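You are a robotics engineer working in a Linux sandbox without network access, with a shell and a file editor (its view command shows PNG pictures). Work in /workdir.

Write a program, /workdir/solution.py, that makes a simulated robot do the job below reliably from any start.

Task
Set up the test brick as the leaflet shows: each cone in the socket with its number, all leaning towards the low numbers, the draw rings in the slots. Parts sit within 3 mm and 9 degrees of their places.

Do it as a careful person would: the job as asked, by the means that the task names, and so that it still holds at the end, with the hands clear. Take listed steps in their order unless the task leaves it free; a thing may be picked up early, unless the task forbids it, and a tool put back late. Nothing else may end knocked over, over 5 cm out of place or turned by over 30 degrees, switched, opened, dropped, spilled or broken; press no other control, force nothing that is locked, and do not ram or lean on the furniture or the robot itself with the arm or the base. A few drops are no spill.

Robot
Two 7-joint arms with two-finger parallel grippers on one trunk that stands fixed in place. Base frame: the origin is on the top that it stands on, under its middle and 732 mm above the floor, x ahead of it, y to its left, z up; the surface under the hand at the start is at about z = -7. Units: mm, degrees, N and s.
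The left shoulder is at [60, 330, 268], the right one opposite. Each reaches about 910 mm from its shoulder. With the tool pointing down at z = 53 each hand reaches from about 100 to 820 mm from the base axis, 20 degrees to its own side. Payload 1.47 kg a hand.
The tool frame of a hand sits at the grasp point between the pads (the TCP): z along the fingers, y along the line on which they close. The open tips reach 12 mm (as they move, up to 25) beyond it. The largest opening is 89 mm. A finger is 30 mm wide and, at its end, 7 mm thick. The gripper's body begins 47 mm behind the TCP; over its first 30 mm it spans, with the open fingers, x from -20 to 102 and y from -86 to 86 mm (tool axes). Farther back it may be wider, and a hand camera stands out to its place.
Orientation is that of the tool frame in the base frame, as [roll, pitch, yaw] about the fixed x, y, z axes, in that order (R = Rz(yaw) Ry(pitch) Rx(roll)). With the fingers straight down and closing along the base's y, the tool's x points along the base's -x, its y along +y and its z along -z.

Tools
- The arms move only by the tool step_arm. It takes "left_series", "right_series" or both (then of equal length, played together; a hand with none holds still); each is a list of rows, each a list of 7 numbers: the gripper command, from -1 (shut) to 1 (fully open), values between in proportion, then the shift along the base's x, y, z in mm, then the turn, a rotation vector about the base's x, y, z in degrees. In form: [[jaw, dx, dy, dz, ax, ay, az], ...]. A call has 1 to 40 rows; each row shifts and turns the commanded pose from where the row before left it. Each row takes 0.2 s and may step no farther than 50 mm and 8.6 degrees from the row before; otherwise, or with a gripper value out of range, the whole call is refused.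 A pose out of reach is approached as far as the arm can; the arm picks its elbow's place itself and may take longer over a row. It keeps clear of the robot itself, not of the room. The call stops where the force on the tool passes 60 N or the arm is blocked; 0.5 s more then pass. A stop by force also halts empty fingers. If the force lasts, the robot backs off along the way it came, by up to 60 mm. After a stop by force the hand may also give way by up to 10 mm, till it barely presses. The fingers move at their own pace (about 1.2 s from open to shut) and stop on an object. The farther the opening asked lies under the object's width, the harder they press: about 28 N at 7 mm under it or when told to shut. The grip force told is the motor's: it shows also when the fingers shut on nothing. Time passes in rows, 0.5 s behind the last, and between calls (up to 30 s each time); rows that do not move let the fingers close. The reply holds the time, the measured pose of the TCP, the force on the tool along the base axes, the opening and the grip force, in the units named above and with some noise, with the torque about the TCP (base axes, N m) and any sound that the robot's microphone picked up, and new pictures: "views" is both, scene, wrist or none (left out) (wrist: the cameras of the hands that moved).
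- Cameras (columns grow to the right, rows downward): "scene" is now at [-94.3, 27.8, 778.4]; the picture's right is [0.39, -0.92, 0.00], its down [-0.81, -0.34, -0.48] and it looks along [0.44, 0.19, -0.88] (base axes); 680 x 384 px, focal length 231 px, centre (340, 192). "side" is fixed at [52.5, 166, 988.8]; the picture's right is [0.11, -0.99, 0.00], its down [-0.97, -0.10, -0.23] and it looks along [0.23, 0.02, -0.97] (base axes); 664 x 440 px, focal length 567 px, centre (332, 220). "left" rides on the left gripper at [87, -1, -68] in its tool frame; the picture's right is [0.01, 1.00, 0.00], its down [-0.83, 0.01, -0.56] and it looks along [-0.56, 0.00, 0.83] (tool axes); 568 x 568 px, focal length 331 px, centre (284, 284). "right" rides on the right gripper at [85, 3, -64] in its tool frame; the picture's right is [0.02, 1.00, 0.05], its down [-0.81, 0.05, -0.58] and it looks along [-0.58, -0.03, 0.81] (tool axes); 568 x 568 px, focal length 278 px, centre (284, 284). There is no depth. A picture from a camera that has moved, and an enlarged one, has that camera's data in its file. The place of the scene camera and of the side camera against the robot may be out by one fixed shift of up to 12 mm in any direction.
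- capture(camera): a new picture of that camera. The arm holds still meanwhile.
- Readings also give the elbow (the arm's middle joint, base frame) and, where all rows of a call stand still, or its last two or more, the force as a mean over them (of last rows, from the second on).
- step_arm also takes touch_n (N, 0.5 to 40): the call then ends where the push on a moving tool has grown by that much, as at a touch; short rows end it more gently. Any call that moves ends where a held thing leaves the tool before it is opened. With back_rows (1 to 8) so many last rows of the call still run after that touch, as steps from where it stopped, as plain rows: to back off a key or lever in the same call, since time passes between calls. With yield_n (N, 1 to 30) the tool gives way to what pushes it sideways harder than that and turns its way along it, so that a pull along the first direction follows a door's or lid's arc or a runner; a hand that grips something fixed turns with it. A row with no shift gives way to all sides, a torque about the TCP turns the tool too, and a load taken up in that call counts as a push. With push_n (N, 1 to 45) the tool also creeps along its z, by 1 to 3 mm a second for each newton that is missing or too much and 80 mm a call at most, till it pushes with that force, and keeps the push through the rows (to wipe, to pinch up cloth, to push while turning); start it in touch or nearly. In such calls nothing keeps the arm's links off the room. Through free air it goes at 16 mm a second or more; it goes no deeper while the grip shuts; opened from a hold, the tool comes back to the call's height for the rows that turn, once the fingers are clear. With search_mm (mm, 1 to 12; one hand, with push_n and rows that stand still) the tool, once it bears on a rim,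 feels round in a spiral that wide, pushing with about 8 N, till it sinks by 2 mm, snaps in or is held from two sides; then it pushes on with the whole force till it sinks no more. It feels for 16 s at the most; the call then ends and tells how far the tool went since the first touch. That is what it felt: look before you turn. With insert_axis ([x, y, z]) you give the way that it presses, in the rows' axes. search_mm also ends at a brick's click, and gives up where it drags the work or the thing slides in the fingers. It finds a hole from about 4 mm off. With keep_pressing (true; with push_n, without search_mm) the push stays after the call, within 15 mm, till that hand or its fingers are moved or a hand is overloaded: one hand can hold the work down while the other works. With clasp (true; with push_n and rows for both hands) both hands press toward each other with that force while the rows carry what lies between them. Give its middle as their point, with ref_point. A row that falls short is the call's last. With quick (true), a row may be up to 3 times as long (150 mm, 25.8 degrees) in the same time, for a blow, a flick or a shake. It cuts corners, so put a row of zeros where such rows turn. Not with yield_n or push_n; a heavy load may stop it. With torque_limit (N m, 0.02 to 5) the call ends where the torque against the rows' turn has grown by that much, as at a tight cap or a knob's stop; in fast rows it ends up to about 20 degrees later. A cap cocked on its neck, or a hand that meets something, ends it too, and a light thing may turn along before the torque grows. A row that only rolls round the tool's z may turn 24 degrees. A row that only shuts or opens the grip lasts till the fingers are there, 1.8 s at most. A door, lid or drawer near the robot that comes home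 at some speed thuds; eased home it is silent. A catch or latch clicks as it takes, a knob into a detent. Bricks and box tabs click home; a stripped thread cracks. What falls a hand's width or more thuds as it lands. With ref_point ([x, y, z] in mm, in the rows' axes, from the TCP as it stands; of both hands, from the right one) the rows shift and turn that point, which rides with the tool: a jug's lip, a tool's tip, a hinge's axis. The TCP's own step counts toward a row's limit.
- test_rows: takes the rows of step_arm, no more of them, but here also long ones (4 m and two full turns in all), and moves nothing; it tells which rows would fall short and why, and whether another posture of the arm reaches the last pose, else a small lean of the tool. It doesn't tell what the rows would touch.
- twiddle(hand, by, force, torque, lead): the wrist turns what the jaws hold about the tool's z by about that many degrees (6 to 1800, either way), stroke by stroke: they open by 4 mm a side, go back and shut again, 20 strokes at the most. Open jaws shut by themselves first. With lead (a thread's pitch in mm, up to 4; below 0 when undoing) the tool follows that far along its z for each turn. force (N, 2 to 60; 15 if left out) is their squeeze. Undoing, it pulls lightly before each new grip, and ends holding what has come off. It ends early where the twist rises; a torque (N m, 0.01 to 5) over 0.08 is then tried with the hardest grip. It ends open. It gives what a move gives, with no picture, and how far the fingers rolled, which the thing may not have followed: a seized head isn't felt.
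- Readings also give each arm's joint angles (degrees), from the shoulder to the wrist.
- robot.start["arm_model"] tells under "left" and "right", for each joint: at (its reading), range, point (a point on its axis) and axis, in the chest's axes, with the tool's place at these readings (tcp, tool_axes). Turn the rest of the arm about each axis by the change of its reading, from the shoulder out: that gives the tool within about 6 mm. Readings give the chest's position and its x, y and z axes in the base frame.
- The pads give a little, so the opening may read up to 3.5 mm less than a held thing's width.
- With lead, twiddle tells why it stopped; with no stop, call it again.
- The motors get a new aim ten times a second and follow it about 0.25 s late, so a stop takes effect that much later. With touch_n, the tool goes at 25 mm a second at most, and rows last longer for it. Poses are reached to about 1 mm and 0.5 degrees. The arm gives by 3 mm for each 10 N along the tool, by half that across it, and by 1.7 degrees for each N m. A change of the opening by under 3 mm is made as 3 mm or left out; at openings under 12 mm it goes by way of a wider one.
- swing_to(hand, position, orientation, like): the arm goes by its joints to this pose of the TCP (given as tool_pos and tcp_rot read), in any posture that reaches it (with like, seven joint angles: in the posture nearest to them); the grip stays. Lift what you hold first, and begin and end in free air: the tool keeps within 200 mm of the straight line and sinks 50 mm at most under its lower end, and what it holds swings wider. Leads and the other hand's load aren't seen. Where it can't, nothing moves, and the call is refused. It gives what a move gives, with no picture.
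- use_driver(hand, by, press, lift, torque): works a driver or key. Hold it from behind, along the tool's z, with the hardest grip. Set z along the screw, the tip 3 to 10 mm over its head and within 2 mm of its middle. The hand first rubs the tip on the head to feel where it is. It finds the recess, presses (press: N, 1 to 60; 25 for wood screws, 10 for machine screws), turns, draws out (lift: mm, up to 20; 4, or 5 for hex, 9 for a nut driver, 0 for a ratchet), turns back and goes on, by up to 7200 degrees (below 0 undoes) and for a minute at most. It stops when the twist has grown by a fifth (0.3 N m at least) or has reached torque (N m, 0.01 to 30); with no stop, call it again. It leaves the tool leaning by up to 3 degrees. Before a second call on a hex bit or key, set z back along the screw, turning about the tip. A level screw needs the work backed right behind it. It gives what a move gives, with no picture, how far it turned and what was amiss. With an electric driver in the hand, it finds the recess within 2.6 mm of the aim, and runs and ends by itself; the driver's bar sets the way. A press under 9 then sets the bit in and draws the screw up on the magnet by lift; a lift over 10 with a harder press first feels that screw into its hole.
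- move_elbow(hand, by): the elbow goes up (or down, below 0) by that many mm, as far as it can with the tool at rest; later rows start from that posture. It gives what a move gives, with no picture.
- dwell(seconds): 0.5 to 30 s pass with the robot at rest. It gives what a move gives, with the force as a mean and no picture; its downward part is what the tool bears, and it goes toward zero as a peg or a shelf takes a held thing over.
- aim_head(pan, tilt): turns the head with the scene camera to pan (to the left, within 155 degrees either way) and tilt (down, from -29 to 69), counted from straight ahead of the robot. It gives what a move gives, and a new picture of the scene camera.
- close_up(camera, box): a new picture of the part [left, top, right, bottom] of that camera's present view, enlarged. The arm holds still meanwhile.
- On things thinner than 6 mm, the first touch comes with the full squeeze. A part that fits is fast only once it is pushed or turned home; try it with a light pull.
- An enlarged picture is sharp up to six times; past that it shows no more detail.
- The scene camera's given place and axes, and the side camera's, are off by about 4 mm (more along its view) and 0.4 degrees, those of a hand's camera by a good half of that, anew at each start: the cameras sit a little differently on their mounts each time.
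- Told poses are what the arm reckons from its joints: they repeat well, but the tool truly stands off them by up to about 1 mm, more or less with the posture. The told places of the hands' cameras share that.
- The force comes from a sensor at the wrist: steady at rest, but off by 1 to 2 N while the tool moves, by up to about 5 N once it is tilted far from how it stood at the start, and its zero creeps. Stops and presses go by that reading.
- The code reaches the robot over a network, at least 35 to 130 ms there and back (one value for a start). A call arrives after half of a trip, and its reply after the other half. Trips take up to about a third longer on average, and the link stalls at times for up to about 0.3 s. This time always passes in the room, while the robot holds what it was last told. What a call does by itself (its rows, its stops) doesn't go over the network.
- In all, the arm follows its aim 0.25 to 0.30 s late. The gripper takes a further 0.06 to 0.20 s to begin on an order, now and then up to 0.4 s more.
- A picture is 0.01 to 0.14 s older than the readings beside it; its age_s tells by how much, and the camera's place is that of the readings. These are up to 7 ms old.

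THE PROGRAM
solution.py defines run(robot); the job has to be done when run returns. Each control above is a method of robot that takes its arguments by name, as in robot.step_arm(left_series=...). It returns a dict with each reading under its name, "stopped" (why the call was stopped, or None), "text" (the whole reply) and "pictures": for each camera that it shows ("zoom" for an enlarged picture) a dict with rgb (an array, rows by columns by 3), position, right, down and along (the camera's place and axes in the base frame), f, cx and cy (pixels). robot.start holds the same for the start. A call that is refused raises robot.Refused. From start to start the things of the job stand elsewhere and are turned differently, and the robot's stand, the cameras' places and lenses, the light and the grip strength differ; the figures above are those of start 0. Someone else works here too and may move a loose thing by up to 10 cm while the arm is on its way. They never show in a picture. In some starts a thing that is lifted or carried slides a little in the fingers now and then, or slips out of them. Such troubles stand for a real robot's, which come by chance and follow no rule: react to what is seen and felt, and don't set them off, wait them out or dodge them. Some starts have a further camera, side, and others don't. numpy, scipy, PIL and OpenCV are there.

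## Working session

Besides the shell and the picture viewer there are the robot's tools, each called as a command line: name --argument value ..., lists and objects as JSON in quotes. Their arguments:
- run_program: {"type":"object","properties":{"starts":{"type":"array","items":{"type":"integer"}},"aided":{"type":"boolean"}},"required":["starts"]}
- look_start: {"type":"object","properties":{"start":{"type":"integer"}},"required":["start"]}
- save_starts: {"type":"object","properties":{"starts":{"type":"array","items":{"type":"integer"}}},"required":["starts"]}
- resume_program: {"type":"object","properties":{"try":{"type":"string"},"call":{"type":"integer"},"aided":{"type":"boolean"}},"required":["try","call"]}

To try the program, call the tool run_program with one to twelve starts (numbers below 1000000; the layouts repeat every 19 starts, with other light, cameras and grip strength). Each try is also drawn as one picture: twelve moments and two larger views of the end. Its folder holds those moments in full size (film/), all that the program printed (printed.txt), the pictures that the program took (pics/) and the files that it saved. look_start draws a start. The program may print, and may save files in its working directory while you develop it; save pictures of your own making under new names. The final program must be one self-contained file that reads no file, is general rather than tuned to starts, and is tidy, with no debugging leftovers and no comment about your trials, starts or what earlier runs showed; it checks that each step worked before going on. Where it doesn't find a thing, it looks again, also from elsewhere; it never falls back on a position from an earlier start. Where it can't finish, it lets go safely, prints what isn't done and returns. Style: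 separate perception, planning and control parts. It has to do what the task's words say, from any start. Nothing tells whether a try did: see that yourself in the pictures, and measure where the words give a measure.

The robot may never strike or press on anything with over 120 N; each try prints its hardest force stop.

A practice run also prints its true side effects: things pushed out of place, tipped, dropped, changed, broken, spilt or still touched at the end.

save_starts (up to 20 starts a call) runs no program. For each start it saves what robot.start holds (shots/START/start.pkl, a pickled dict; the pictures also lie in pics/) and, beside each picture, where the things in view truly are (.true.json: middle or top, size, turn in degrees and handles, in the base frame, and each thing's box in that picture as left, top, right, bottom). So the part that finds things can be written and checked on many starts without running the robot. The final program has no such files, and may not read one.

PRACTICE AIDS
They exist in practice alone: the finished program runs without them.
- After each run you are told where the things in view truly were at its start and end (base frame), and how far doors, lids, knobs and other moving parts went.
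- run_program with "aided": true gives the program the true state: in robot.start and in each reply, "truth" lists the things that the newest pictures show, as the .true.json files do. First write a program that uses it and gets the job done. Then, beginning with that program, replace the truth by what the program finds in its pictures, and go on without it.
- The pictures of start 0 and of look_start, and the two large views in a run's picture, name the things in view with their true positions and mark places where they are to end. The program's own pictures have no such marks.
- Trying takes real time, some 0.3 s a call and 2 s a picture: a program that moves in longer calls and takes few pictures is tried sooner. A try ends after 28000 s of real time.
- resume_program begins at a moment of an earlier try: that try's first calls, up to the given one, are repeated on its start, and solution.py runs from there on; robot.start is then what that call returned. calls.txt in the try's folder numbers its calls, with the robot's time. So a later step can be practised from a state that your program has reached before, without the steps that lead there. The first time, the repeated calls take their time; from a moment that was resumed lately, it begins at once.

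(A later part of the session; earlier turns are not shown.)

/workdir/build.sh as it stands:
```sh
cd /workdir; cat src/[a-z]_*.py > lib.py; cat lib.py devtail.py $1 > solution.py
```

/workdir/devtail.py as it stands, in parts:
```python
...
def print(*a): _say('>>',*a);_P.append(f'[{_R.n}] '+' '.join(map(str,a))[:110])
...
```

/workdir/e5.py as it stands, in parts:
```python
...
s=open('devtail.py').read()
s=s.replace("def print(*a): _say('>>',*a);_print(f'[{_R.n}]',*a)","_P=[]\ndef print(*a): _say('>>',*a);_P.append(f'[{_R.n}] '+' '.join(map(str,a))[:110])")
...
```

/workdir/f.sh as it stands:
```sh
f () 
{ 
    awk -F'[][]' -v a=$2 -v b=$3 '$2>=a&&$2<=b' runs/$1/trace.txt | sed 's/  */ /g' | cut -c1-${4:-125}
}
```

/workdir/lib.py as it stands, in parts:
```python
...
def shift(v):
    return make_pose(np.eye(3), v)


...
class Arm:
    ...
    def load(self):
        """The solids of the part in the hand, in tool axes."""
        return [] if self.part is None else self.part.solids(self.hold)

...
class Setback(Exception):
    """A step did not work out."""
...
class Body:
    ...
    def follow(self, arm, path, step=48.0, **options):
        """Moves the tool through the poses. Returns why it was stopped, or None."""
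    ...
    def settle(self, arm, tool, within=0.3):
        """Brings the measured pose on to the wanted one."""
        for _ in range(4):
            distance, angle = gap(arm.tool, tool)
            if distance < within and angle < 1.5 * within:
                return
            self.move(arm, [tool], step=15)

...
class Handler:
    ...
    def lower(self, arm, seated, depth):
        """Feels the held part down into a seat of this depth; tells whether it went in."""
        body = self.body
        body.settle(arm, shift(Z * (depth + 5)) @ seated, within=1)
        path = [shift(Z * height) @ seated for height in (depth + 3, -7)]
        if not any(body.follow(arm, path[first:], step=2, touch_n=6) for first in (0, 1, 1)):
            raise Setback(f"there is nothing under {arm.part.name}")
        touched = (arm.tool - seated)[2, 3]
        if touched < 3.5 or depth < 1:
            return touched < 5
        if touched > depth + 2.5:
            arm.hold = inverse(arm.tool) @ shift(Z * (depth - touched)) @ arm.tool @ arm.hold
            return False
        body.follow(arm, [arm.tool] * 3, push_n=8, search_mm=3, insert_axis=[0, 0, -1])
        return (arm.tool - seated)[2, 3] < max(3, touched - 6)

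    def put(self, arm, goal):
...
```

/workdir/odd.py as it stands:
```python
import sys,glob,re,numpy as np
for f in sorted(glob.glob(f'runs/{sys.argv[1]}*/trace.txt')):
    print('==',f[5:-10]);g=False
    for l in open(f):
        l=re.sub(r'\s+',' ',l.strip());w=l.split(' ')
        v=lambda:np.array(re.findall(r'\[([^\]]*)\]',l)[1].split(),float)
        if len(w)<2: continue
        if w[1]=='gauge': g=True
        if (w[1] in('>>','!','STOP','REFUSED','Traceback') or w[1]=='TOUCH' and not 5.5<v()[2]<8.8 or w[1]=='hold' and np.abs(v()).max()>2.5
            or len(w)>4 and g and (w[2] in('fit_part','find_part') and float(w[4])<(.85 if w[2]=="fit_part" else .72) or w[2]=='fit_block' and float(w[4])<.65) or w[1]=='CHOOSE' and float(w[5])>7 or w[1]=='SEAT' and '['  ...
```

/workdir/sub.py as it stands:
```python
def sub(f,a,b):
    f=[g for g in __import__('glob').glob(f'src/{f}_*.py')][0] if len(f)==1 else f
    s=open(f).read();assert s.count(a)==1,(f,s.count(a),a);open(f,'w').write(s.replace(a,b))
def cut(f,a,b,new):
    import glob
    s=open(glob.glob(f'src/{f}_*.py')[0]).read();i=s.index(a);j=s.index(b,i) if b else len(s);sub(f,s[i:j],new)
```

```bash
cd /workdir && python odd.py 029 | cut -c1-150
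```

```text
== 029_start200
[186] CHOOSE ring 2 right 18.77 9.55 15.10 [ -6.5 450.4 33.5 66.4 -14.9 77.4] [ -8.1 169.2 55.4 67.9 -2.8 87.7]
[194] fit_free_part fit_part ring 0.84 [ 512.7 -367.3 21.6] yaw 71.0 tilt 0.0 ERR [ 0.7 0.7 -1.4] -0.0 t0
[280] fit_free_part fit_part ring 0.82 [ 242.9 -270.2 43.2] yaw -99.2 tilt 1.3 ERR [-0.1 0.8 -0.8] 0.8 t0
[280] fit_free_part fit_part ring 0.84 [ 229.6 -338.6 43.1] yaw 79.6 tilt 0.9 ERR [-0.4 0.4 -0.9] -0.4 t0
[283] >> All cones and rings sit in the brick.
== 029_start201
[84] see_hold fit_part cone 0.84 [345.6 212.4 177.2] yaw -94.8 tilt 0.9 ERR [0.6 0.4 0.2] -0.8 t0
[84] hold [ 0.7 -0.5 -1.3 0.1 3.4 -1.1] 10.80
[169] hold [-0.6 -1.7 0. 3.1 -0.6 0.1] 10.50
[174] TOUCH True [ 0.5 -0.9 17.6 0.1 -0.1 0. ] [-0.1 0.1 0.4]
[175] STOP stopped in row 3 (left hand): it sank and bears again, or is held from two sides; the commanded pose is now the measured one
[175] TOUCH True [-0.5 -0.2 -8.7 0.3 0. -0. ] [0.4 0.3 0.8] stopped in row 3 (left hand): it sank and bears again, or is held from two sides; the comm
[205] TOUCH True [ 0.7 0. 13.6 0. 0.2 0.3] [ 0.2 -0.1 -0.5]
[206] TOUCH False [-2. -0.2 -6.6 -0.4 -0.3 -0.8] [-0.7 -3.7 6.6] ['the left tool went since the first touch: [-2.2, 0.6, 0.1]']
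[232] see_hold fit_part ring 0.60 [287.1 172.5 168.2] yaw 84.3 tilt 1.1 ERR [ 0.1 -0.5 21.2] -0.7 t1
[232] hold [ 0.4 -0.3 21.3 0.7 0.4 0.2] 14.00
[232] >> ring 3 has shifted in the fingers, or its place was moved
[272] TOUCH True [ 1. 0.1 14.1 0.2 0.1 0.2] [-0.2 0.9 0.4]
[273] TOUCH False [-2.5 1. -7. -0.4 -0.4 -1.4] [ 0.6 -4.3 7.5] ['the left tool went since the first touch: [-2.3, 1.3, 0.2]']
[281] fit_free_part fit_part ring 0.74 [291. 239.1 38.3] yaw 84.2 tilt 1.5 ERR [0. 1.1 0.3] 0.2 t0
[283] >> All cones and rings sit in the brick.
== 029_start202
[209] track_block fit_block holder 0.64 [214.8 51.9 2.1] yaw -49.1 tilt 0.0 ERR [-2.2 -0.1 1.1] -0.1 t0
[269] fit_free_part fit_part ring 0.84 [ 307.1 -161.6 41.6] yaw -80.7 tilt 0.4 ERR [-0.9 -0.6 0.6] 1.3 t0
[269] fit_free_part fit_part ring 0.83 [ 317.4 -228.6 41.1] yaw 99.5 tilt 0.7 ERR [-1.6 0.4 0.1] 0.5 t0
[271] >> All cones and rings sit in the brick.
== 029_start203
[32] track_block fit_block holder 0.49 [307. 26.3 6.2] yaw 5.4 tilt 0.0 ERR [-16. -1.7 -0.8] -0.6 t0
[41] spot_part find_part ring 0.22 [1127.4 108.7 18. ] yaw 151.5 tilt 77.3 ERR [214.4 270.7 -8. ] 77.5 t0
[42] spot_part find_part ring 0.22 [1127.6 108.8 18. ] yaw 151.6 tilt 77.3 ERR [214.6 270.8 -8. ] 77.6 t0
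[43] spot_part find_part ring 0.22 [1127.2 108.9 18. ] yaw 151.1 tilt 77.3 ERR [214.2 270.9 -8. ] 77.1 t0
[244] CHOOSE ring 1 right 14.63 9.48 44.42 [ 11.4 859.8 38.9 -26.2 -49.5 -27.9] [ 13.1 536.6 61.4 51.1 22.8 114.1]
[278] >> All cones and rings sit in the brick.
== 029_start204
[30] track_block fit_block holder 0.53 [399.8 417. 0.4] yaw -129.0 tilt 0.0 ERR [ -9.2 -10. -0.6] 0.0 t0
[281] fit_free_part fit_part ring 0.84 [267.8 143.5 39.6] yaw 18.3 tilt 0.3 ERR [-0.2 0.5 -0.4] -0.7 t0
[283] >> All cones and rings sit in the brick.
== 029_start205
[35] track_block fit_block holder 0.62 [174.8 -51.7 1.5] yaw -21.2 tilt 0.0 ERR [-0.2 0.3 0.5] -0.2 t0
[85] hold [-0.7 -2.1 0.4 4.8 -0.8 -0.5] 10.90
[114] align fit_block brick 0.61 [ 416.2 -183.7 7.7] yaw -36.6 tilt 0.0 ERR [ 0.2 0.3 -0.3] -0.6 t0
[270] fit_free_part fit_part ring 0.84 [ 458.1 -249. 41.1] yaw 144.0 tilt 0.7 ERR [0.1 0. 0.1] 0.0 t0
[270] fit_free_part fit_part ring 0.82 [ 402.8 -208.6 40.9] yaw 144.0 tilt 1.3 ERR [-0.2 0.4 -0.1] 0.0 t0
[270] fit_free_part fit_part ring 0.75 [ 347.7 -168. 41. ] yaw -35.4 tilt 1.4 ERR [-0.3 0. -0. ] 0.6 t0
[272] >> All cones and rings sit in the brick.
== 029_start206
[56] hold [-0.8 -2.3 0.6 4.1 -1.3 -0.7] 10.40
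[84] hold [-1.3 2.8 0.8 -4.2 -1.2 -0.1] 10.40
[198] TOUCH True [ 0.2 -1. 10.8 0.3 -0.1 -0.1] [-1. 0.3 0.9]
[199] TOUCH False [ 2. -3.3 -0.6 -0.4 -0.1 -0.8] [1.4 2.9 8.4] ['the left tool went since the first touch: [1.8, -3.0, -0.6]']
[201] hold [-0.1 -0. 2.7 0.2 -0.4 0. ] 14.40
[203] TOUCH True [ 0.2 -0.1 14.5 -0.2 -0.3 0.2] [-1. 0.2 -0.3]
[204] TOUCH False [ 2.6 -3.2 -7.7 0.2 0.1 -0.8] [0.5 2.9 8.9] ['the left tool went since the first touch: [2.2, -2.2, -0.6]']
[207] align fit_block brick 0.63 [275.4 133.6 10.3] yaw -132.9 tilt 0.0 ERR [-2.6 2.6 1.3] 0.1 t0
[207] SEAT ring 2 False [3.2 1.7]
[212] fit_free_part fit_part ring 0.76 [208.5 103.5 42.2] yaw 46.4 tilt 1.3 ERR [-0.5 -0.5 1.2] 0.4 t0
[272] fit_free_part fit_part ring 0.78 [208.2 103.8 42.3] yaw 46.3 tilt 1.9 ERR [-1.8 0.8 1.3] 0.3 t0
[274] >> All cones and rings sit in the brick.
== 029_start207
[32] track_block fit_block holder 0.45 [ 149.4 -107.3 9.5] yaw 22.5 tilt 0.0 ERR [ 2.4 -7.3 0.5] 0.5 t0
[40] spot_part find_part ring 0.21 [ 225.9 -410.7 21.2] yaw -167.9 tilt 77.3 ERR [-310.1 -185.7 -6.8] 33.1 t0
[41] spot_part find_part ring 0.16 [ 215.4 -405.4 28.1] yaw -169.3 tilt 0.0 ERR [-320.6 -180.4 0.1] 31.7 t0
[42] spot_part find_part ring 0.21 [ 225.9 -410.7 21.1] yaw -168.2 tilt 77.3 ERR [-310.1 -185.7 -6.9] 32.8 t0
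[51] >> the left arm has no clear way
[125] hold [-1.1 -2.4 0.1 4.6 -1. -0.2] 11.20
[152] hold [-1.2 3.2 0.8 -3.9 -1.2 0.5] 11.20
[159] TOUCH True [ 0.8 0.3 15.1 -0. -0.1 0.1] [0. 0.2 0.6]
[160] STOP stopped in row 3 (right hand): it sank and bears again, or is held from two sides; the commanded pose is now the measured one
[160] TOUCH True [-0.2 -0.3 -8.4 -0. 0.5 -0.2] [0. 0. 0.9] stopped in row 3 (right hand): it sank and bears again, or is held from two sides; the comm
[208] hold [-0.3 -0.2 3.1 0.1 -0.1 0.1] 14.80
[238] hold [ 0.3 -0.4 2.6 -0.3 -0.2 0. ] 14.80
[284] >> All cones and rings sit in the brick.
== 029_start208
[30] track_block fit_block holder 0.54 [368. 412.2 5.8] yaw -134.2 tilt 0.0 ERR [-5. -4.8 2.8] -0.2 t0
[144] hold [-2.8 0. -0.4 -0.3 -1.9 -0.4] 11.00
[187] CHOOSE ring 1 right 9.05 0.60 15.52 [ 80.6 161.3 47.2 -0.2 12. 1.1] [ 63.7 570.8 69. 4.2 11.2 -20.7]
[215] TOUCH True [ 0.5 -0.7 14.8 -0.1 0.1 0.1] [-0.2 0. 0. ]
[216] TOUCH False [-3.1 3.7 -8.6 -0.1 -0.5 -0.7] [ 1. -3.4 8. ] ['the right tool went since the first touch: [-2.9, 3.6, -0.1]']
[219] align fit_block brick 0.45 [332.9 158.4 11.6] yaw -137.6 tilt 0.0 ERR [ 0.9 -0.6 1.6] -1.6 t0
[219] >> ring 1 does not stand as it was put
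[296] fit_free_part fit_part ring 0.83 [307.6 183.4 46.6] yaw -137.2 tilt 0.5 ERR [-0.4 -0.6 1.6] -0.2 t0
[296] fit_free_part fit_part ring 0.82 [255.5 133.3 47. ] yaw -136.3 tilt 1.7 ERR [-0.5 0.3 2. ] -0.3 t0
[298] >> All cones and rings sit in the brick.
== 029_start209
[26] track_block fit_block holder 0.53 [330. 383.9 -0.2] yaw -122.9 tilt 0.0 ERR [ -8. -11.1 -2.2] 0.1 t0
[36] spot_part find_part ring 0.10 [ 470. -375.3 18.5] yaw -159.2 tilt 0.0 ERR [ 117. -407.3 -2.5] -86.2 t0
[176] TOUCH True [-0.3 0.1 13.8 0.1 -0.1 0.2] [0.3 0. 0.2]
[177] TOUCH False [ 0.9 -1.6 -7.8 0.3 0.1 -3.6] [0.2 4.1 6.7] ['the left tool went since the first touch: [0.5, -1.7, -0.2]']
[180] SEAT cone 12 False [4.2 3.1]
[212] TOUCH True [-0.1 -0.2 15.2 0.2 0.2 -0.1] [ 0.1 0.4 -0.6]
[213] TOUCH False [-1.9 -1. -7.6 -0.2 -0.5 -0.6] [ 0.3 -2.2 5.9] ['the left tool went since the first touch: [-2.4, -0.8, 0.0]']
[274] TOUCH True [ 0.6 0.3 15.4 -0. 0. 0. ] [-0.3 0.6 0.1]
[275] STOP stopped in row 3 (left hand): it sank and bears again, or is held from two sides; the commanded pose is now the measured one
[275] TOUCH True [-0.7 0. -8. 0.9 -0.2 -0.1] [-0.2 0.1 0. ] stopped in row 3 (left hand): it sank and bears again, or is held from two sides; the comm
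[283] fit_free_part fit_part ring 0.83 [234.5 220.7 40.2] yaw 78.6 tilt 0.9 ERR [-1.5 1.7 -1.8] -0.4 t0
[283] fit_free_part fit_part ring 0.83 [221.7 152. 40. ] yaw 79.4 tilt 0.6 ERR [-0.3 1. -2. ] 0.4 t0
[285] >> All cones and rings sit in the brick.
== 029_start210
[39] spot_part find_part ring 0.40 [1095.5 -214.7 18.1] yaw -16.6 tilt 77.3 ERR [493.5 259.3 -6.9] -89.6 t0
[40] spot_part find_part ring 0.29 [1213.3 -212.2 24.7] yaw -109.4 tilt 0.0 ERR [611.3 261.8 -0.3] -2.4 t0
[41] spot_part find_part ring 0.44 [1096.2 -215. 18.1] yaw -15.8 tilt 77.3 ERR [494.2 259. -6.9] -88.8 t0
[42] spot_part find_part ring 0.39 [1217.8 -214.5 24.7] yaw 108.9 tilt 0.0 ERR [615.8 259.5 -0.3] 35.9 t0
[114] hold [-0.3 -2.3 0.5 3. -0.7 -0.3] 10.40
[170] hold [-0.4 1.9 0.1 -3.3 -0.6 -0. ] 10.40
[271] track_block fit_block brick 0.59 [ 469.7 -157.1 12.8] yaw -46.9 tilt 0.0 ERR [-0.3 -1.1 -1.2] 0.1 t0
[274] >> All cones and rings sit in the brick.
== 029_start211
[31] track_block fit_block holder 0.38 [606.7 312.4 8.9] yaw -153.6 tilt 0.0 ERR [10.7 2.4 1.9] -1.6 t0
[58] hold [-0.4 1.6 0.9 -3. -0.5 0.2] 11.20
[63] TOUCH True [ 0.8 0.2 9.5 -0.1 -0.1 -0. ] [0.2 0. 0.8]
[83] hold [-1.2 1.8 1. -4.6 -0.2 -0. ] 10.80
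[162] see_hold fit_part cone 0.79 [372.8 46. 187.2] yaw -90.0 tilt 1.3 ERR [0.8 0. 1.2] -0.0 t0
[269] >> All cones and rings sit in the brick.
```

```bash
cd /workdir && cat > t67.py <<'E'
"""tracking error at the touch against the brick's drift"""
import pickle,glob,numpy as np,sys,re
np.set_printoptions(precision=1,suppress=True)
rows=[]
for d in sorted(sum((glob.glob(f'runs/{a}*') for a in sys.argv[1:]),[])):
    L=[x for x in pickle.load(open(d+'/log.pkl','rb')) if 'refused' not in x[2]]
    P=[(i,np.array(t['centre'][:2])) for i,(c,k,r) in enumerate(L) if r.get('pictures') for t in r.get('truth') or [] if t['name']=='test brick']
    E=[]
    for l in open(d+'/trace.txt'):
        if 'TOUCH True' in l and 'sank' not in l:
            n=int(l[1:l.index(']')]);e=np.array(re.findall(r'\[([^\]]*)\]',l)[1].split(),float)
            a=[p for i,p in P if i<n][-1];b=[p for i,p in P if i>n][0];E.append((*e[:3],*(b-a)))
    E=np.array(E);rows.append(E);print(d[5:],'mean dev',E[:,:2].mean(0),'sd',E[:,:2].std(0),'drift',P[-1][1]-P[0][1],'rim',(E[:,2]>10.5).sum())
E=np.vstack(rows);E=E[E[:,2]<10.5];print(np.polyfit(E[:,:2].ravel(),E[:,3:].ravel(),1),np.corrcoef(E[:,:2].ravel(),E[:,3:].ravel())[0,1],E.std(0))
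E
python t67.py 029; . ./f.sh; f 029_start205 54 66; f 029_start207 44 60 160; python - <<'E'
import pickle,numpy as np
np.set_printoptions(precision=2,suppress=True)
L=pickle.load(open('runs/029_start205/log.pkl','rb'))
for i in range(82,96):
    c,k,r=L[i];s=np.array(k.get('right_series',[[0]*7]));p0=np.array(next(x[2]['right_tool_pos'] for x in L[i-1::-1] if 'right_tool_pos' in x[2]))
    if c=='step_arm': print(i,len(s),s.sum(0)[1:4],'miss',np.array(r['right_tool_pos'])-p0-s.sum(0)[1:4],k.get('touch_n'))
E
```

```text
029_start200 mean dev [0.4 0.1] sd [0.4 0.2] drift [1. 0.] rim 0
029_start201 mean dev [ 0.6 -0.2] sd [0.3 0.4] drift [-1. -2.] rim 3
029_start202 mean dev [0.4 0.4] sd [0.2 0.2] drift [0. 0.] rim 0
029_start203 mean dev [0.1 0.1] sd [0.2 0.2] drift [0. 0.] rim 0
029_start204 mean dev [ 0.4 -0.5] sd [0.4 0.3] drift [ 2. -3.] rim 0
029_start205 mean dev [0.5 0.2] sd [0.3 0.4] drift [9. 2.] rim 0
029_start206 mean dev [ 0.6 -0.4] sd [0.4 0.5] drift [ 4. -4.] rim 2
029_start207 mean dev [0.2 0.3] sd [0.3 0.2] drift [0. 0.] rim 1
029_start208 mean dev [ 0.3 -0.5] sd [0.3 0.4] drift [-1.  4.] rim 1
029_start209 mean dev [0.2 0.1] sd [0.3 0.2] drift [-1. -5.] rim 3
029_start210 mean dev [0.6 0.3] sd [0.3 0.3] drift [0. 0.] rim 0
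029_start211 mean dev [ 0.4 -0. ] sd [0.3 0.3] drift [0. 0.] rim 0
[0.2 0. ] 0.24621684614872097 [0.3 0.4 0.4 0.4 0.4]
[54] grip 0.00 11.20 [-0.2 -0.3 -0.1]
[58] track_block fit_block brick 0.81 [ 414.3 -185.2 8.2] yaw -36.2 tilt 0.0 ERR [ 0.3 -0.2 0.2] -0.2 t0
[59] see_hold fit_part cone 0.95 [ 361.5 -115.7 178.8] yaw -36.6 tilt 0.3 ERR [-0.5 -0.7 -0.2] 0.4 t0
[59] hold [-1. -0.2 0.1 0. -0.4 0.4] 11.20
[62] align fit_block brick 0.93 [ 414.3 -185. 8.1] yaw -36.1 tilt 0.0 ERR [0.3 0. 0.1] -0.1 t0
[62] see_hold fit_part cone 0.98 [ 362. -115.6 78.2] yaw -36.2 tilt 0.3 ERR [ 0. -0.6 0.2] -0.2 t1
[62] hold [0.3 0.1 0.2 0.1 0.1 0.1] 11.20
[64] TOUCH True [ 0.6 0.7 7.2 -0.2 -0.1 -0.1] [-0.2 -0.2 0.6] 
[65] grip 22.70 22.80 [0.1 0. 0.3]
[44] blobs [[330, 217], [65, 34]]
[44] spot_part find_part ring 0.87 [ 589.1 -302.4 27.9] yaw -125.4 tilt 0.0 ERR [ 0.1 2.6 -0.1] -0.4 t0
[44] blobs [[469, 287], [494, 240]]
[45] blobs [[331, 218]]
[45] spot_part find_part ring 0.77 [ 535.7 -222.7 28. ] yaw 159.3 tilt 0.0 ERR [-0.3 2.3 -0. ] 0.3 t0
[45] blobs [[494, 240]]
[46] blobs [[329, 216]]
[46] spot_part find_part ring 0.83 [ 610.2 -162.4 28. ] yaw 30.6 tilt 0.0 ERR [-0.8 1.6 0. ] -0.4 t0
[46] CHOOSE cone 8 left 6.45 0.00 11.66 [-89.6 437.6 68. 4.9 5.5 48.3] [-49.3 437.6 81.7 7.3 0.5 4.1]
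[49] grip 31.66 32.00 [0.1 0.2 0.3]
[51] >> the left arm has no clear way
[56] track_block fit_block holder 0.99 [ 147. -100.3 9.5] yaw 22.4 tilt 0.0 ERR [ 0. -0.3 0.5] 0.4 t0
[57] align fit_block holder 0.94 [ 147.3 -100.4 9.6] yaw 22.3 tilt 0.0 ERR [ 0.3 -0.4 0.6] 0.3 t0
[57] fit_free_part fit_part cone 0.98 [ 71.9 -104.9 45.7] yaw -11.5 tilt 0.5 ERR [-0.1 0.1 0.7] 0.5 t0
[57] CHOOSE cone 8 right 3.51 0.30 11.66 [ 89.6 225.5 67.6 -13.5 2.9 -131.9] [ 49.7 435.7 81.1 -12.8 -6.1 -95.6]
[58] grip 31.66 31.30 [0.4 0.1 0.1]
82 17 [184.47 -43.49 121.09] miss [ 0.03 -0.21 -0.59] None
86 6 [  0.13  -2.1  -81.99] miss [-0.13  0.2  -0.81] None
87 4 [  0.13  -0.2  -17.19] miss [-0.03  0.3  -0.11] 8
89 1 [ -0.08  -0.19 -13.09] miss [ 0.28 -0.11  0.29] None
90 12 [ -0.28   0.11 -22.11] miss [0.28 0.19 8.01] 6
91 1 [0. 0. 0.] miss [-0.1  0.  -0.1] None
92 5 [ 0.55  2.07 50.51] miss [-0.55  0.13 -0.01] None
94 2 [ 0.    0.   44.95] miss [-0.4  -0.5   0.25] None
95 1 [0. 0. 0.] miss [ 0.3 -0.1 -0.1] None
```

```bash
cd /workdir && cat > e10.py <<'E'
from sub import *
cut('h','''        body = self.body
        body.settle(arm, shift(Z * (depth + 5))''','''        if touched > depth + 2.5:''','''        body = self.body

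        def touch(path):
            if not any(body.follow(arm, path[first:], step=2, touch_n=6) for first in (0, -1, -1)):
                raise Setback(f"there is nothing under {arm.part.name}")
            return (arm.tool - seated)[2, 3]

        body.settle(arm, shift(Z * (depth + 5)) @ seated, within=1)
        touched = touch([shift(Z * height) @ seated for height in (depth + 3, -7)])
        if 3.5 < touched < depth - 1:
            touched = touch([shift(-Z * (touched + 7)) @ arm.tool])
        if touched < 5 or depth < 1:
            return touched < 5
''')
E
python e10.py; sh build.sh; export OMP_NUM_THREADS=1; cat sim.py | head -80
```

```text
"""sim.py seeds: planning on synthetic layouts, with perfect perception"""
from t12 import *
import lib,types
np.set_printoptions(precision=0,suppress=True,linewidth=220)
def gapof(a,b): return Bodies(a).gaps(Bodies(b),np.eye(4)).min()
def layout(seed):
    rng=np.random.default_rng(seed);s=int(rng.choice([k for k in B if k<57]));d=start(s);arms=[Arm(h,d) for h in HANDS];U=rng.uniform
    lf,bench=B[s];bench=nudged(bench,[*rng.normal(size=2)*20,0,0,0,U(-6,6)]);lf=bench@turn(Z*U(-12,10))@scaling(size_of(lf))
    sc,tb=U(.94,1.04),U(-10,1);fixed=[a.column() for a in arms]+[(m,np.eye(4)) for m in MAST]+[(LEAFLET_STAND,lf)]
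    def draw(sh,x,y,yaw,z,others,gap_,reach):
        for _ in range(2000):
            P=bench@upright([U(*x),U(*y),0],yaw());P[2,3]=tb+z*sc;P=P@scaling(sc);r=[length((P[:3,3]-a.shoulder)[:2]) for a in arms]
            if reach[0]<min(r)<reach[1] and length(P[:2,3])>reach[2] and gapof(fixed,sh.placed(P))>25 and (not others or gapof(others,sh.placed(P))>gap_): return P
        raise KeyError
    br=draw(BRICK,(-100,155),(-370,-195),lambda:U(-50,50),BRICK_SIZE[2],[],0,(230,620,230))
    ho=draw(HOLDER,(-370,-130),(-395,-190),lambda:U(-45,45),HOLDER_SIZE[2],BRICK.placed(br),25,(230,620,165))
    oth=BRICK.placed(br)+HOLDER.placed(ho);rings=[]
    for k in range(3): rings.append(draw(RING,(-150,390),(-480,-10),lambda:U(0,360),0,oth,28,(160,860,118)));oth=oth+RING.placed(rings[-1])
    cones=[ho@upright(HOLES[k]-10*Z,U(0,360)) for k in rng.permutation(5)]
    return s,d,lf,bench,sc,tb,br,ho,cones+rings
class Robot:
    class Refused(Exception): pass
    def __init__(s,d): s.start=d;s.A={h:Arm(h,d) for h in HANDS};s.width=10;s.n=0;s.rows=0;s.check=None
    def reply(s,stopped=None):
        s.n+=1;r={'stopped':stopped}
        for h,a in s.A.items(): r.update({h+'_tool_pos':a.tool[:3,3],h+'_tcp_rot':Rotation.from_matrix(a.tool[:3,:3]).as_euler('xyz',degrees=True),h+'_joint angles':a.joints,h+'_opening':a.opening,h+'_ft_force':[0,0,0]})
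        return r
    def test_rows(s,**k): s.n+=1;return {}
    def step_arm(s,touch_n=None,**k):
        (key,rows),=k.items();a=s.A[key[:-7]]
        for r in rows:
            T=nudged(a.tool,r[1:]);j=a.track(a.joints,T);s.rows+=1
            if j is None: return s.reply('blocked')
            a.tool,a.joints=T,j;a.opening=s.width-1 if r[0]==-1 else (r[0]+1)/2*FULL_OPENING
        if touch_n==6: a.tool=shift(7*Z)@a.tool;return s.reply('touch')
        s.check and s.check(a);return s.reply()
    def swing_to(s,hand,like,**k): s.A[hand].joints=np.array(like);return s.reply()
def play(seed,verbose=False):
    s,d,lf,bench,sc,tb,br,ho,poses=layout(seed);R=Robot(d);log=[];ch=[]
    lib.print=lambda *a:(log.append(str(a[0])[:44]),verbose and print(R.n,*a));lib.calibrate=lambda *a:np.zeros(3);lib.leaflet_sighting=lambda *a:0;lib.fit_leaflet=lambda S,g,r:Match(1,g)
    Job.get_bearings=lambda j:(lf,bench);j=Job(R);w=j.world;S=j.scout;play.job=j
    def dummy(cam,*a): arm=j.body.arms[HANDS.index(cam)];return types.SimpleNamespace(eye=(arm.tool@arm.camera)[:3,3],shows=lambda p:False)
    j.body.look=j.body.zoom=S.look=dummy
    for n in ('require_block','track_block','align','recognise','examine','spot_part'): setattr(S,n,lambda *a:True)
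    j.handler.see_hold=lambda *a:None
    def survey():
        w.table,w.scale,w.blocks=tb,sc,{BRICK:br,HOLDER:ho}
        for sh,n in ((BRICK,3),(HOLDER,2)):
            eyes=[]
            for _ in range(n): eyes.append(S.close_view(sh,eyes).eye)
        S.measure_leaflet()
        for p,P in zip(w.parts,poses): w.place(p,P)
    j.survey=survey;plan=j.plan
    def plan2(p,*a,**k):
        t=plan(p,*a,**k)
        if t is None: return t
        R.width=t.grip.width;ch.append(f"{t.arm.name[0]}{t.cost:.0f}"+('R' if t.grip.width>30 else '')+('' if w.block_under(p,t.goal) is BRICK else 's'))
        if verbose: print(R.n,p.name,ch[-1],t.arm.stance(t.grip.tool),t.arm.stance(t.goal@inverse(p.pose)@t.grip.tool))
        return t
    j.plan=plan2;worst=[99,0]
    def check(a):
        o=R.A[HANDS[a.name=='left']];r=Planner(w,a,o).room(hand_bodies(a.opening),a.tool,a.joints);r=np.append(r[:7],r[-1])+[3,3,3,3,3,23,20,25]
        if r.min()<worst[0]: worst[:]=round(r.min()),int(r.argmin()),R.n
    R.check=check;t0=time.time()
    try: j.do()
    except Setback as e: log.append('ABORT '+str(e))
    j.finish();log=collections.Counter(log[:-1] if not j.pending else log)
    return f"{seed} L{s%19} {'FAIL' if j.pending else 'ok'} {' '.join(ch)} n{R.n} rows{R.rows} worst{worst} {time.time()-t0:.0f}s {dict(log) or ''}"
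if __name__=='__main__':
    v='-v' in sys.argv
    for x in sys.argv[1:]:
        if x=='-v': continue
        for seed in (range(*map(int,x.split(':'))) if ':' in x else [int(x)]):
            try: print(play(seed,v),flush=True)
            except KeyError: print(seed,'no layout',flush=True)
```

run_program --starts '[201,209,212,213,214,215,216,217,218,219,220,221]' --aided true

```text
start 201: the program ran to its end; ended at 346 s after 271 calls; force stops 0; side effects: none; picture: runs/030_start201/film.png
truly, at the start (base frame, mm): firing cone middle [347.0, 504.0, 34.0], turned 97.0 degrees; firing cone middle [339.0, 385.0, 34.0], turned -99.0 degrees; firing cone middle [310.0, 460.0, 34.0], turned -65.0 degrees; firing cone middle [369.0, 440.0, 34.0], turned 152.0 degrees; firing cone middle [393.0, 378.0, 34.0], turned 153.0 degrees; draw ring middle [194.0, 107.0, 18.0], turned -26.0 degrees; draw ring middle [467.0, 81.0, 18.0], turned 50.0 degrees; draw ring middle [436.0, 156.0, 18.0], turned -169.0 degrees; cone holder middle [347.0, 430.0, 0.0], turned -69.0 degrees; leaflet middle [648.0, 241.0, 135.0], turned -88.0 degrees; test brick middle [318.0, 172.0, 6.0], turned -94.0 degrees
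truly, at the end (base frame, mm): firing cone middle [349.0, 251.0, 47.0], turned -96.0 degrees; firing cone middle [346.0, 211.0, 47.0], turned -94.0 degrees; firing cone middle [343.0, 172.0, 47.0], turned -94.0 degrees; firing cone middle [340.0, 132.0, 47.0], turned -93.0 degrees; firing cone middle [338.0, 93.0, 47.0], turned -94.0 degrees; draw ring middle [283.0, 108.0, 38.0], turned -94.0 degrees; draw ring middle [293.0, 240.0, 38.0], turned 86.0 degrees; draw ring middle [288.0, 174.0, 38.0], turned -94.0 degrees; brush jar middle [595.0, -333.0, 61.0], turned -132.0 degrees
[271] All cones and rings sit in the brick.
cpu 43

start 209: the program ran to its end; ended at 371 s after 275 calls; force stops 0; side effects: none; picture: runs/030_start209/film.png
truly, at the start (base frame, mm): firing cone middle [342.0, 445.0, 38.0], turned 35.0 degrees; firing cone middle [401.0, 444.0, 38.0], turned 9.0 degrees; firing cone middle [322.0, 315.0, 38.0], turned 41.0 degrees; firing cone middle [294.0, 371.0, 38.0], turned -14.0 degrees; firing cone middle [359.0, 380.0, 38.0], turned -120.0 degrees; draw ring middle [411.0, 247.0, 21.0], turned -5.0 degrees; draw ring middle [192.0, -4.0, 21.0], turned 97.0 degrees; draw ring middle [353.0, 32.0, 21.0], turned -73.0 degrees; leaflet middle [564.0, 125.0, 122.0], turned -92.0 degrees; test brick middle [256.0, 150.0, 9.0], turned -100.0 degrees; cone holder middle [338.0, 395.0, 2.0], turned -123.0 degrees
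truly, at the end (base frame, mm): firing cone middle [295.0, 227.0, 52.0], turned -100.0 degrees; firing cone middle [288.0, 186.0, 52.0], turned -100.0 degrees; firing cone middle [281.0, 145.0, 52.0], turned -100.0 degrees; firing cone middle [274.0, 104.0, 52.0], turned -100.0 degrees; firing cone middle [267.0, 63.0, 52.0], turned -100.0 degrees; draw ring middle [212.0, 85.0, 42.0], turned -100.0 degrees; draw ring middle [224.0, 154.0, 42.0], turned 80.0 degrees; draw ring middle [235.0, 223.0, 42.0], turned -100.0 degrees; brush jar middle [465.0, -392.0, 59.0], turned 134.0 degrees; leaflet middle [564.0, 125.0, 122.0], turned -92.0 degrees
[275] All cones and rings sit in the brick.
cpu 41

start 212: the program ran to its end; ended at 350 s after 272 calls; force stops 0; side effects: none; picture: runs/030_start212/film.png
truly, at the start (base frame, mm): firing cone middle [619.0, 243.0, 37.0], turned 159.0 degrees; firing cone middle [649.0, 368.0, 37.0], turned 0.0 degrees; firing cone middle [708.0, 356.0, 37.0], turned -176.0 degrees; firing cone middle [595.0, 299.0, 37.0], turned -12.0 degrees; firing cone middle [664.0, 301.0, 37.0], turned -89.0 degrees; draw ring middle [360.0, -16.0, 20.0], turned 140.0 degrees; draw ring middle [154.0, 74.0, 20.0], turned 115.0 degrees; draw ring middle [187.0, 287.0, 20.0], turned 108.0 degrees; leaflet middle [657.0, 70.0, 116.0], turned -131.0 degrees; test brick middle [367.0, 162.0, 8.0], turned -124.0 degrees; cone holder middle [643.0, 317.0, 1.0], turned -127.0 degrees
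truly, at the end (base frame, mm): firing cone middle [437.0, 220.0, 51.0], turned -124.0 degrees; firing cone middle [413.0, 184.0, 51.0], turned -122.0 degrees; firing cone middle [390.0, 149.0, 51.0], turned -123.0 degrees; firing cone middle [366.0, 115.0, 51.0], turned -123.0 degrees; firing cone middle [343.0, 79.0, 51.0], turned -124.0 degrees; draw ring middle [378.0, 239.0, 42.0], turned -124.0 degrees; draw ring middle [340.0, 180.0, 42.0], turned -124.0 degrees; draw ring middle [302.0, 122.0, 42.0], turned 57.0 degrees; brush jar middle [190.0, -470.0, 60.0], turned 136.0 degrees
[272] All cones and rings sit in the brick.
cpu 41

start 213: the program ran to its end; ended at 372 s after 290 calls; force stops 0; side effects: none; picture: runs/030_start213/film.png
truly, at the start (base frame, mm): firing cone middle [111.0, -94.0, 43.0], turned -123.0 degrees; firing cone middle [225.0, -42.0, 43.0], turned -44.0 degrees; firing cone middle [199.0, -91.0, 43.0], turned -21.0 degrees; firing cone middle [87.0, -44.0, 43.0], turned -142.0 degrees; firing cone middle [155.0, -43.0, 43.0], turned -36.0 degrees; draw ring middle [597.0, -500.0, 26.0], turned 153.0 degrees; draw ring middle [242.0, -289.0, 26.0], turned -66.0 degrees; draw ring middle [541.0, -318.0, 26.0], turned -74.0 degrees; leaflet middle [566.0, -12.0, 142.0], turned -40.0 degrees; test brick middle [379.0, -228.0, 15.0], turned -40.0 degrees; cone holder middle [157.0, -67.0, 8.0], turned 0.0 degrees
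truly, at the end (base frame, mm): firing cone middle [338.0, -155.0, 56.0], turned -40.0 degrees; firing cone middle [370.0, -181.0, 56.0], turned -40.0 degrees; firing cone middle [400.0, -207.0, 56.0], turned -40.0 degrees; firing cone middle [432.0, -232.0, 56.0], turned -40.0 degrees; firing cone middle [462.0, -258.0, 56.0], turned -40.0 degrees; draw ring middle [417.0, -294.0, 47.0], turned 140.0 degrees; draw ring middle [314.0, -208.0, 47.0], turned -39.0 degrees; draw ring middle [366.0, -251.0, 47.0], turned -40.0 degrees
[290] All cones and rings sit in the brick.
cpu 58

start 214: the program ran to its end; ended at 384 s after 306 calls; force stops 0; side effects: none; picture: runs/030_start214/film.png
truly, at the start (base frame, mm): firing cone middle [205.0, 589.0, 39.0], turned 42.0 degrees; firing cone middle [207.0, 504.0, 39.0], turned -95.0 degrees; firing cone middle [255.0, 617.0, 39.0], turned 35.0 degrees; firing cone middle [261.0, 479.0, 39.0], turned 20.0 degrees; firing cone middle [257.0, 547.0, 39.0], turned -41.0 degrees; draw ring middle [365.0, 161.0, 22.0], turned -100.0 degrees; draw ring middle [202.0, -107.0, 22.0], turned -168.0 degrees; draw ring middle [141.0, 111.0, 22.0], turned 23.0 degrees; leaflet middle [595.0, 258.0, 136.0], turned -82.0 degrees; test brick middle [264.0, 231.0, 11.0], turned -106.0 degrees; brush jar middle [648.0, -259.0, 63.0], turned -176.0 degrees; cone holder middle [233.0, 546.0, 4.0], turned -87.0 degrees
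truly, at the end (base frame, mm): firing cone middle [310.0, 301.0, 52.0], turned -107.0 degrees; firing cone middle [298.0, 263.0, 52.0], turned -106.0 degrees; firing cone middle [287.0, 225.0, 52.0], turned -107.0 degrees; firing cone middle [276.0, 187.0, 52.0], turned -107.0 degrees; firing cone middle [265.0, 149.0, 52.0], turned -107.0 degrees; draw ring middle [234.0, 239.0, 43.0], turned -106.0 degrees; draw ring middle [252.0, 303.0, 43.0], turned -106.0 degrees; draw ring middle [215.0, 176.0, 43.0], turned 74.0 degrees; brush jar middle [648.0, -259.0, 63.0], turned -176.0 degrees
[306] All cones and rings sit in the brick.
cpu 57

start 215: the program ran to its end; ended at 332 s after 275 calls; force stops 0; side effects: none; picture: runs/030_start215/film.png
truly, at the start (base frame, mm): firing cone middle [176.0, 72.0, 36.0], turned -74.0 degrees; firing cone middle [170.0, 133.0, 36.0], turned 118.0 degrees; firing cone middle [248.0, 39.0, 36.0], turned -160.0 degrees; firing cone middle [292.0, 78.0, 36.0], turned -104.0 degrees; firing cone middle [231.0, 103.0, 36.0], turned 27.0 degrees; draw ring middle [611.0, -61.0, 20.0], turned -155.0 degrees; draw ring middle [541.0, -94.0, 20.0], turned 108.0 degrees; draw ring middle [320.0, -217.0, 20.0], turned 80.0 degrees; leaflet middle [600.0, 118.0, 116.0], turned -34.0 degrees; test brick middle [422.0, -164.0, 9.0], turned -48.0 degrees; cone holder middle [222.0, 80.0, 2.0], turned -23.0 degrees
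truly, at the end (base frame, mm): firing cone middle [387.0, -88.0, 49.0], turned -49.0 degrees; firing cone middle [413.0, -117.0, 49.0], turned -49.0 degrees; firing cone middle [439.0, -147.0, 49.0], turned -49.0 degrees; firing cone middle [465.0, -176.0, 49.0], turned -49.0 degrees; firing cone middle [491.0, -206.0, 49.0], turned -49.0 degrees; draw ring middle [442.0, -233.0, 40.0], turned 132.0 degrees; draw ring middle [399.0, -184.0, 40.0], turned 132.0 degrees; draw ring middle [356.0, -135.0, 40.0], turned 131.0 degrees
[275] All cones and rings sit in the brick.
cpu 45

start 216: the program ran to its end; ended at 392 s after 284 calls; force stops 0; side effects: none; picture: runs/030_start216/film.png
truly, at the start (base frame, mm): firing cone middle [328.0, 570.0, 37.0], turned 23.0 degrees; firing cone middle [328.0, 499.0, 37.0], turned 26.0 degrees; firing cone middle [332.0, 431.0, 37.0], turned 84.0 degrees; firing cone middle [277.0, 458.0, 37.0], turned 154.0 degrees; firing cone middle [278.0, 537.0, 37.0], turned -122.0 degrees; draw ring middle [144.0, 233.0, 20.0], turned -169.0 degrees; draw ring middle [559.0, 7.0, 20.0], turned 22.0 degrees; draw ring middle [477.0, -2.0, 20.0], turned 37.0 degrees; brush jar middle [655.0, -180.0, 60.0], turned -158.0 degrees; test brick middle [314.0, 232.0, 8.0], turned -99.0 degrees
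truly, at the end (base frame, mm): firing cone middle [351.0, 309.0, 50.0], turned -99.0 degrees; firing cone middle [346.0, 270.0, 50.0], turned -99.0 degrees; firing cone middle [339.0, 230.0, 50.0], turned -100.0 degrees; firing cone middle [333.0, 190.0, 50.0], turned -99.0 degrees; firing cone middle [327.0, 150.0, 50.0], turned -99.0 degrees; draw ring middle [273.0, 170.0, 41.0], turned 81.0 degrees; draw ring middle [283.0, 237.0, 41.0], turned 81.0 degrees; draw ring middle [294.0, 303.0, 41.0], turned 81.0 degrees; brush jar middle [655.0, -180.0, 60.0], turned -158.0 degrees
[284] All cones and rings sit in the brick.
cpu 50

start 217: the program ran to its end; ended at 352 s after 280 calls; force stops 0; side effects: none; picture: runs/030_start217/film.png
truly, at the start (base frame, mm): firing cone middle [225.0, 107.0, 35.0], turned -86.0 degrees; firing cone middle [214.0, 174.0, 35.0], turned -126.0 degrees; firing cone middle [238.0, 43.0, 35.0], turned 157.0 degrees; firing cone middle [170.0, 139.0, 35.0], turned -75.0 degrees; firing cone middle [181.0, 60.0, 35.0], turned 135.0 degrees; draw ring middle [454.0, -259.0, 18.0], turned -105.0 degrees; draw ring middle [394.0, -366.0, 18.0], turned 109.0 degrees; draw ring middle [438.0, -409.0, 18.0], turned -59.0 degrees; test brick middle [283.0, -166.0, 7.0], turned -35.0 degrees; leaflet middle [623.0, -95.0, 121.0], turned -74.0 degrees; cone holder middle [202.0, 104.0, 1.0], turned -80.0 degrees
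truly, at the end (base frame, mm): firing cone middle [231.0, -100.0, 48.0], turned -35.0 degrees; firing cone middle [263.0, -123.0, 48.0], turned -35.0 degrees; firing cone middle [295.0, -144.0, 48.0], turned -35.0 degrees; firing cone middle [328.0, -167.0, 48.0], turned -35.0 degrees; firing cone middle [359.0, -190.0, 48.0], turned -35.0 degrees; draw ring middle [266.0, -191.0, 39.0], turned -35.0 degrees; draw ring middle [319.0, -228.0, 39.0], turned 145.0 degrees; draw ring middle [212.0, -154.0, 39.0], turned -35.0 degrees
[280] All cones and rings sit in the brick.
cpu 49

start 218: the program ran to its end; ended at 353 s after 273 calls; force stops 0; side effects: none; picture: runs/030_start218/film.png
truly, at the start (base frame, mm): firing cone middle [370.0, 259.0, 39.0], turned 112.0 degrees; firing cone middle [434.0, 371.0, 39.0], turned -158.0 degrees; firing cone middle [431.0, 300.0, 39.0], turned -168.0 degrees; firing cone middle [491.0, 341.0, 39.0], turned 123.0 degrees; firing cone middle [365.0, 321.0, 39.0], turned 75.0 degrees; draw ring middle [37.0, 115.0, 21.0], turned 142.0 degrees; draw ring middle [333.0, 50.0, 21.0], turned -123.0 degrees; draw ring middle [148.0, 187.0, 21.0], turned 81.0 degrees; leaflet middle [497.0, -32.0, 129.0], turned -128.0 degrees; cone holder middle [415.0, 321.0, 2.0], turned -145.0 degrees; test brick middle [223.0, 108.0, 9.0], turned -102.0 degrees
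truly, at the end (base frame, mm): firing cone middle [267.0, 186.0, 53.0], turned -102.0 degrees; firing cone middle [258.0, 145.0, 53.0], turned -103.0 degrees; firing cone middle [249.0, 104.0, 53.0], turned -103.0 degrees; firing cone middle [239.0, 63.0, 53.0], turned -103.0 degrees; firing cone middle [230.0, 22.0, 53.0], turned -104.0 degrees; draw ring middle [176.0, 46.0, 43.0], turned -102.0 degrees; draw ring middle [191.0, 115.0, 43.0], turned -102.0 degrees; draw ring middle [205.0, 183.0, 43.0], turned 77.0 degrees
[273] All cones and rings sit in the brick.
cpu 45

start 219: the program ran to its end; ended at 362 s after 288 calls; force stops 0; side effects: none; picture: runs/030_start219/film.png
truly, at the start (base frame, mm): firing cone middle [177.0, -2.0, 40.0], turned -63.0 degrees; firing cone middle [231.0, 111.0, 40.0], turned -71.0 degrees; firing cone middle [229.0, -30.0, 40.0], turned -179.0 degrees; firing cone middle [176.0, 86.0, 40.0], turned -161.0 degrees; firing cone middle [225.0, 43.0, 40.0], turned 114.0 degrees; draw ring middle [175.0, -227.0, 23.0], turned 73.0 degrees; draw ring middle [378.0, -398.0, 23.0], turned -102.0 degrees; draw ring middle [512.0, -368.0, 23.0], turned -109.0 degrees; leaflet middle [582.0, -118.0, 126.0], turned -95.0 degrees; cone holder middle [203.0, 41.0, 4.0], turned -91.0 degrees; test brick middle [274.0, -277.0, 11.0], turned -100.0 degrees
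truly, at the end (base frame, mm): firing cone middle [316.0, -198.0, 54.0], turned -101.0 degrees; firing cone middle [308.0, -239.0, 54.0], turned -101.0 degrees; firing cone middle [301.0, -280.0, 54.0], turned -100.0 degrees; firing cone middle [293.0, -320.0, 54.0], turned -101.0 degrees; firing cone middle [285.0, -362.0, 54.0], turned -100.0 degrees; draw ring middle [243.0, -272.0, 44.0], turned 80.0 degrees; draw ring middle [255.0, -204.0, 44.0], turned -101.0 degrees; draw ring middle [230.0, -339.0, 44.0], turned -101.0 degrees
[288] All cones and rings sit in the brick.
cpu 40

start 220: the program ran to its end; ended at 332 s after 268 calls; force stops 0; side effects: none; picture: runs/030_start220/film.png
truly, at the start (base frame, mm): firing cone middle [347.0, 505.0, 34.0], turned 97.0 degrees; firing cone middle [339.0, 385.0, 34.0], turned -99.0 degrees; firing cone middle [309.0, 460.0, 34.0], turned -64.0 degrees; firing cone middle [369.0, 440.0, 34.0], turned 152.0 degrees; firing cone middle [392.0, 378.0, 34.0], turned 153.0 degrees; draw ring middle [194.0, 107.0, 18.0], turned -26.0 degrees; draw ring middle [467.0, 81.0, 18.0], turned 50.0 degrees; draw ring middle [436.0, 157.0, 18.0], turned -169.0 degrees; cone holder middle [347.0, 431.0, 0.0], turned -69.0 degrees; test brick middle [318.0, 172.0, 6.0], turned -94.0 degrees; leaflet middle [648.0, 241.0, 135.0], turned -88.0 degrees
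truly, at the end (base frame, mm): firing cone middle [350.0, 251.0, 47.0], turned -94.0 degrees; firing cone middle [347.0, 211.0, 47.0], turned -94.0 degrees; firing cone middle [344.0, 171.0, 47.0], turned -94.0 degrees; firing cone middle [341.0, 133.0, 47.0], turned -94.0 degrees; firing cone middle [338.0, 93.0, 47.0], turned -94.0 degrees; draw ring middle [283.0, 108.0, 38.0], turned -95.0 degrees; draw ring middle [294.0, 239.0, 38.0], turned 86.0 degrees; draw ring middle [289.0, 174.0, 38.0], turned -94.0 degrees; brush jar middle [595.0, -333.0, 61.0], turned -132.0 degrees
[268] All cones and rings sit in the brick.
cpu 49

start 221: the program ran to its end; ended at 333 s after 287 calls; force stops 0; side effects: none; picture: runs/030_start221/film.png
truly, at the start (base frame, mm): firing cone middle [189.0, 123.0, 37.0], turned 168.0 degrees; firing cone middle [169.0, 67.0, 37.0], turned -94.0 degrees; firing cone middle [282.0, 18.0, 37.0], turned -145.0 degrees; firing cone middle [227.0, 3.0, 37.0], turned 51.0 degrees; firing cone middle [235.0, 69.0, 37.0], turned 20.0 degrees; draw ring middle [429.0, -375.0, 20.0], turned 60.0 degrees; draw ring middle [513.0, -119.0, 20.0], turned 84.0 degrees; draw ring middle [601.0, -331.0, 20.0], turned 110.0 degrees; test brick middle [350.0, -224.0, 8.0], turned -81.0 degrees; leaflet middle [589.0, 56.0, 119.0], turned -41.0 degrees; cone holder middle [217.0, 52.0, 1.0], turned -49.0 degrees
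truly, at the end (base frame, mm): firing cone middle [363.0, -137.0, 51.0], turned -81.0 degrees; firing cone middle [368.0, -178.0, 51.0], turned -81.0 degrees; firing cone middle [374.0, -218.0, 51.0], turned -81.0 degrees; firing cone middle [381.0, -259.0, 51.0], turned -82.0 degrees; firing cone middle [387.0, -299.0, 51.0], turned -81.0 degrees; draw ring middle [308.0, -161.0, 41.0], turned 99.0 degrees; draw ring middle [329.0, -297.0, 41.0], turned 99.0 degrees; draw ring middle [319.0, -229.0, 41.0], turned 99.0 degrees
[287] All cones and rings sit in the brick.
cpu 45
```

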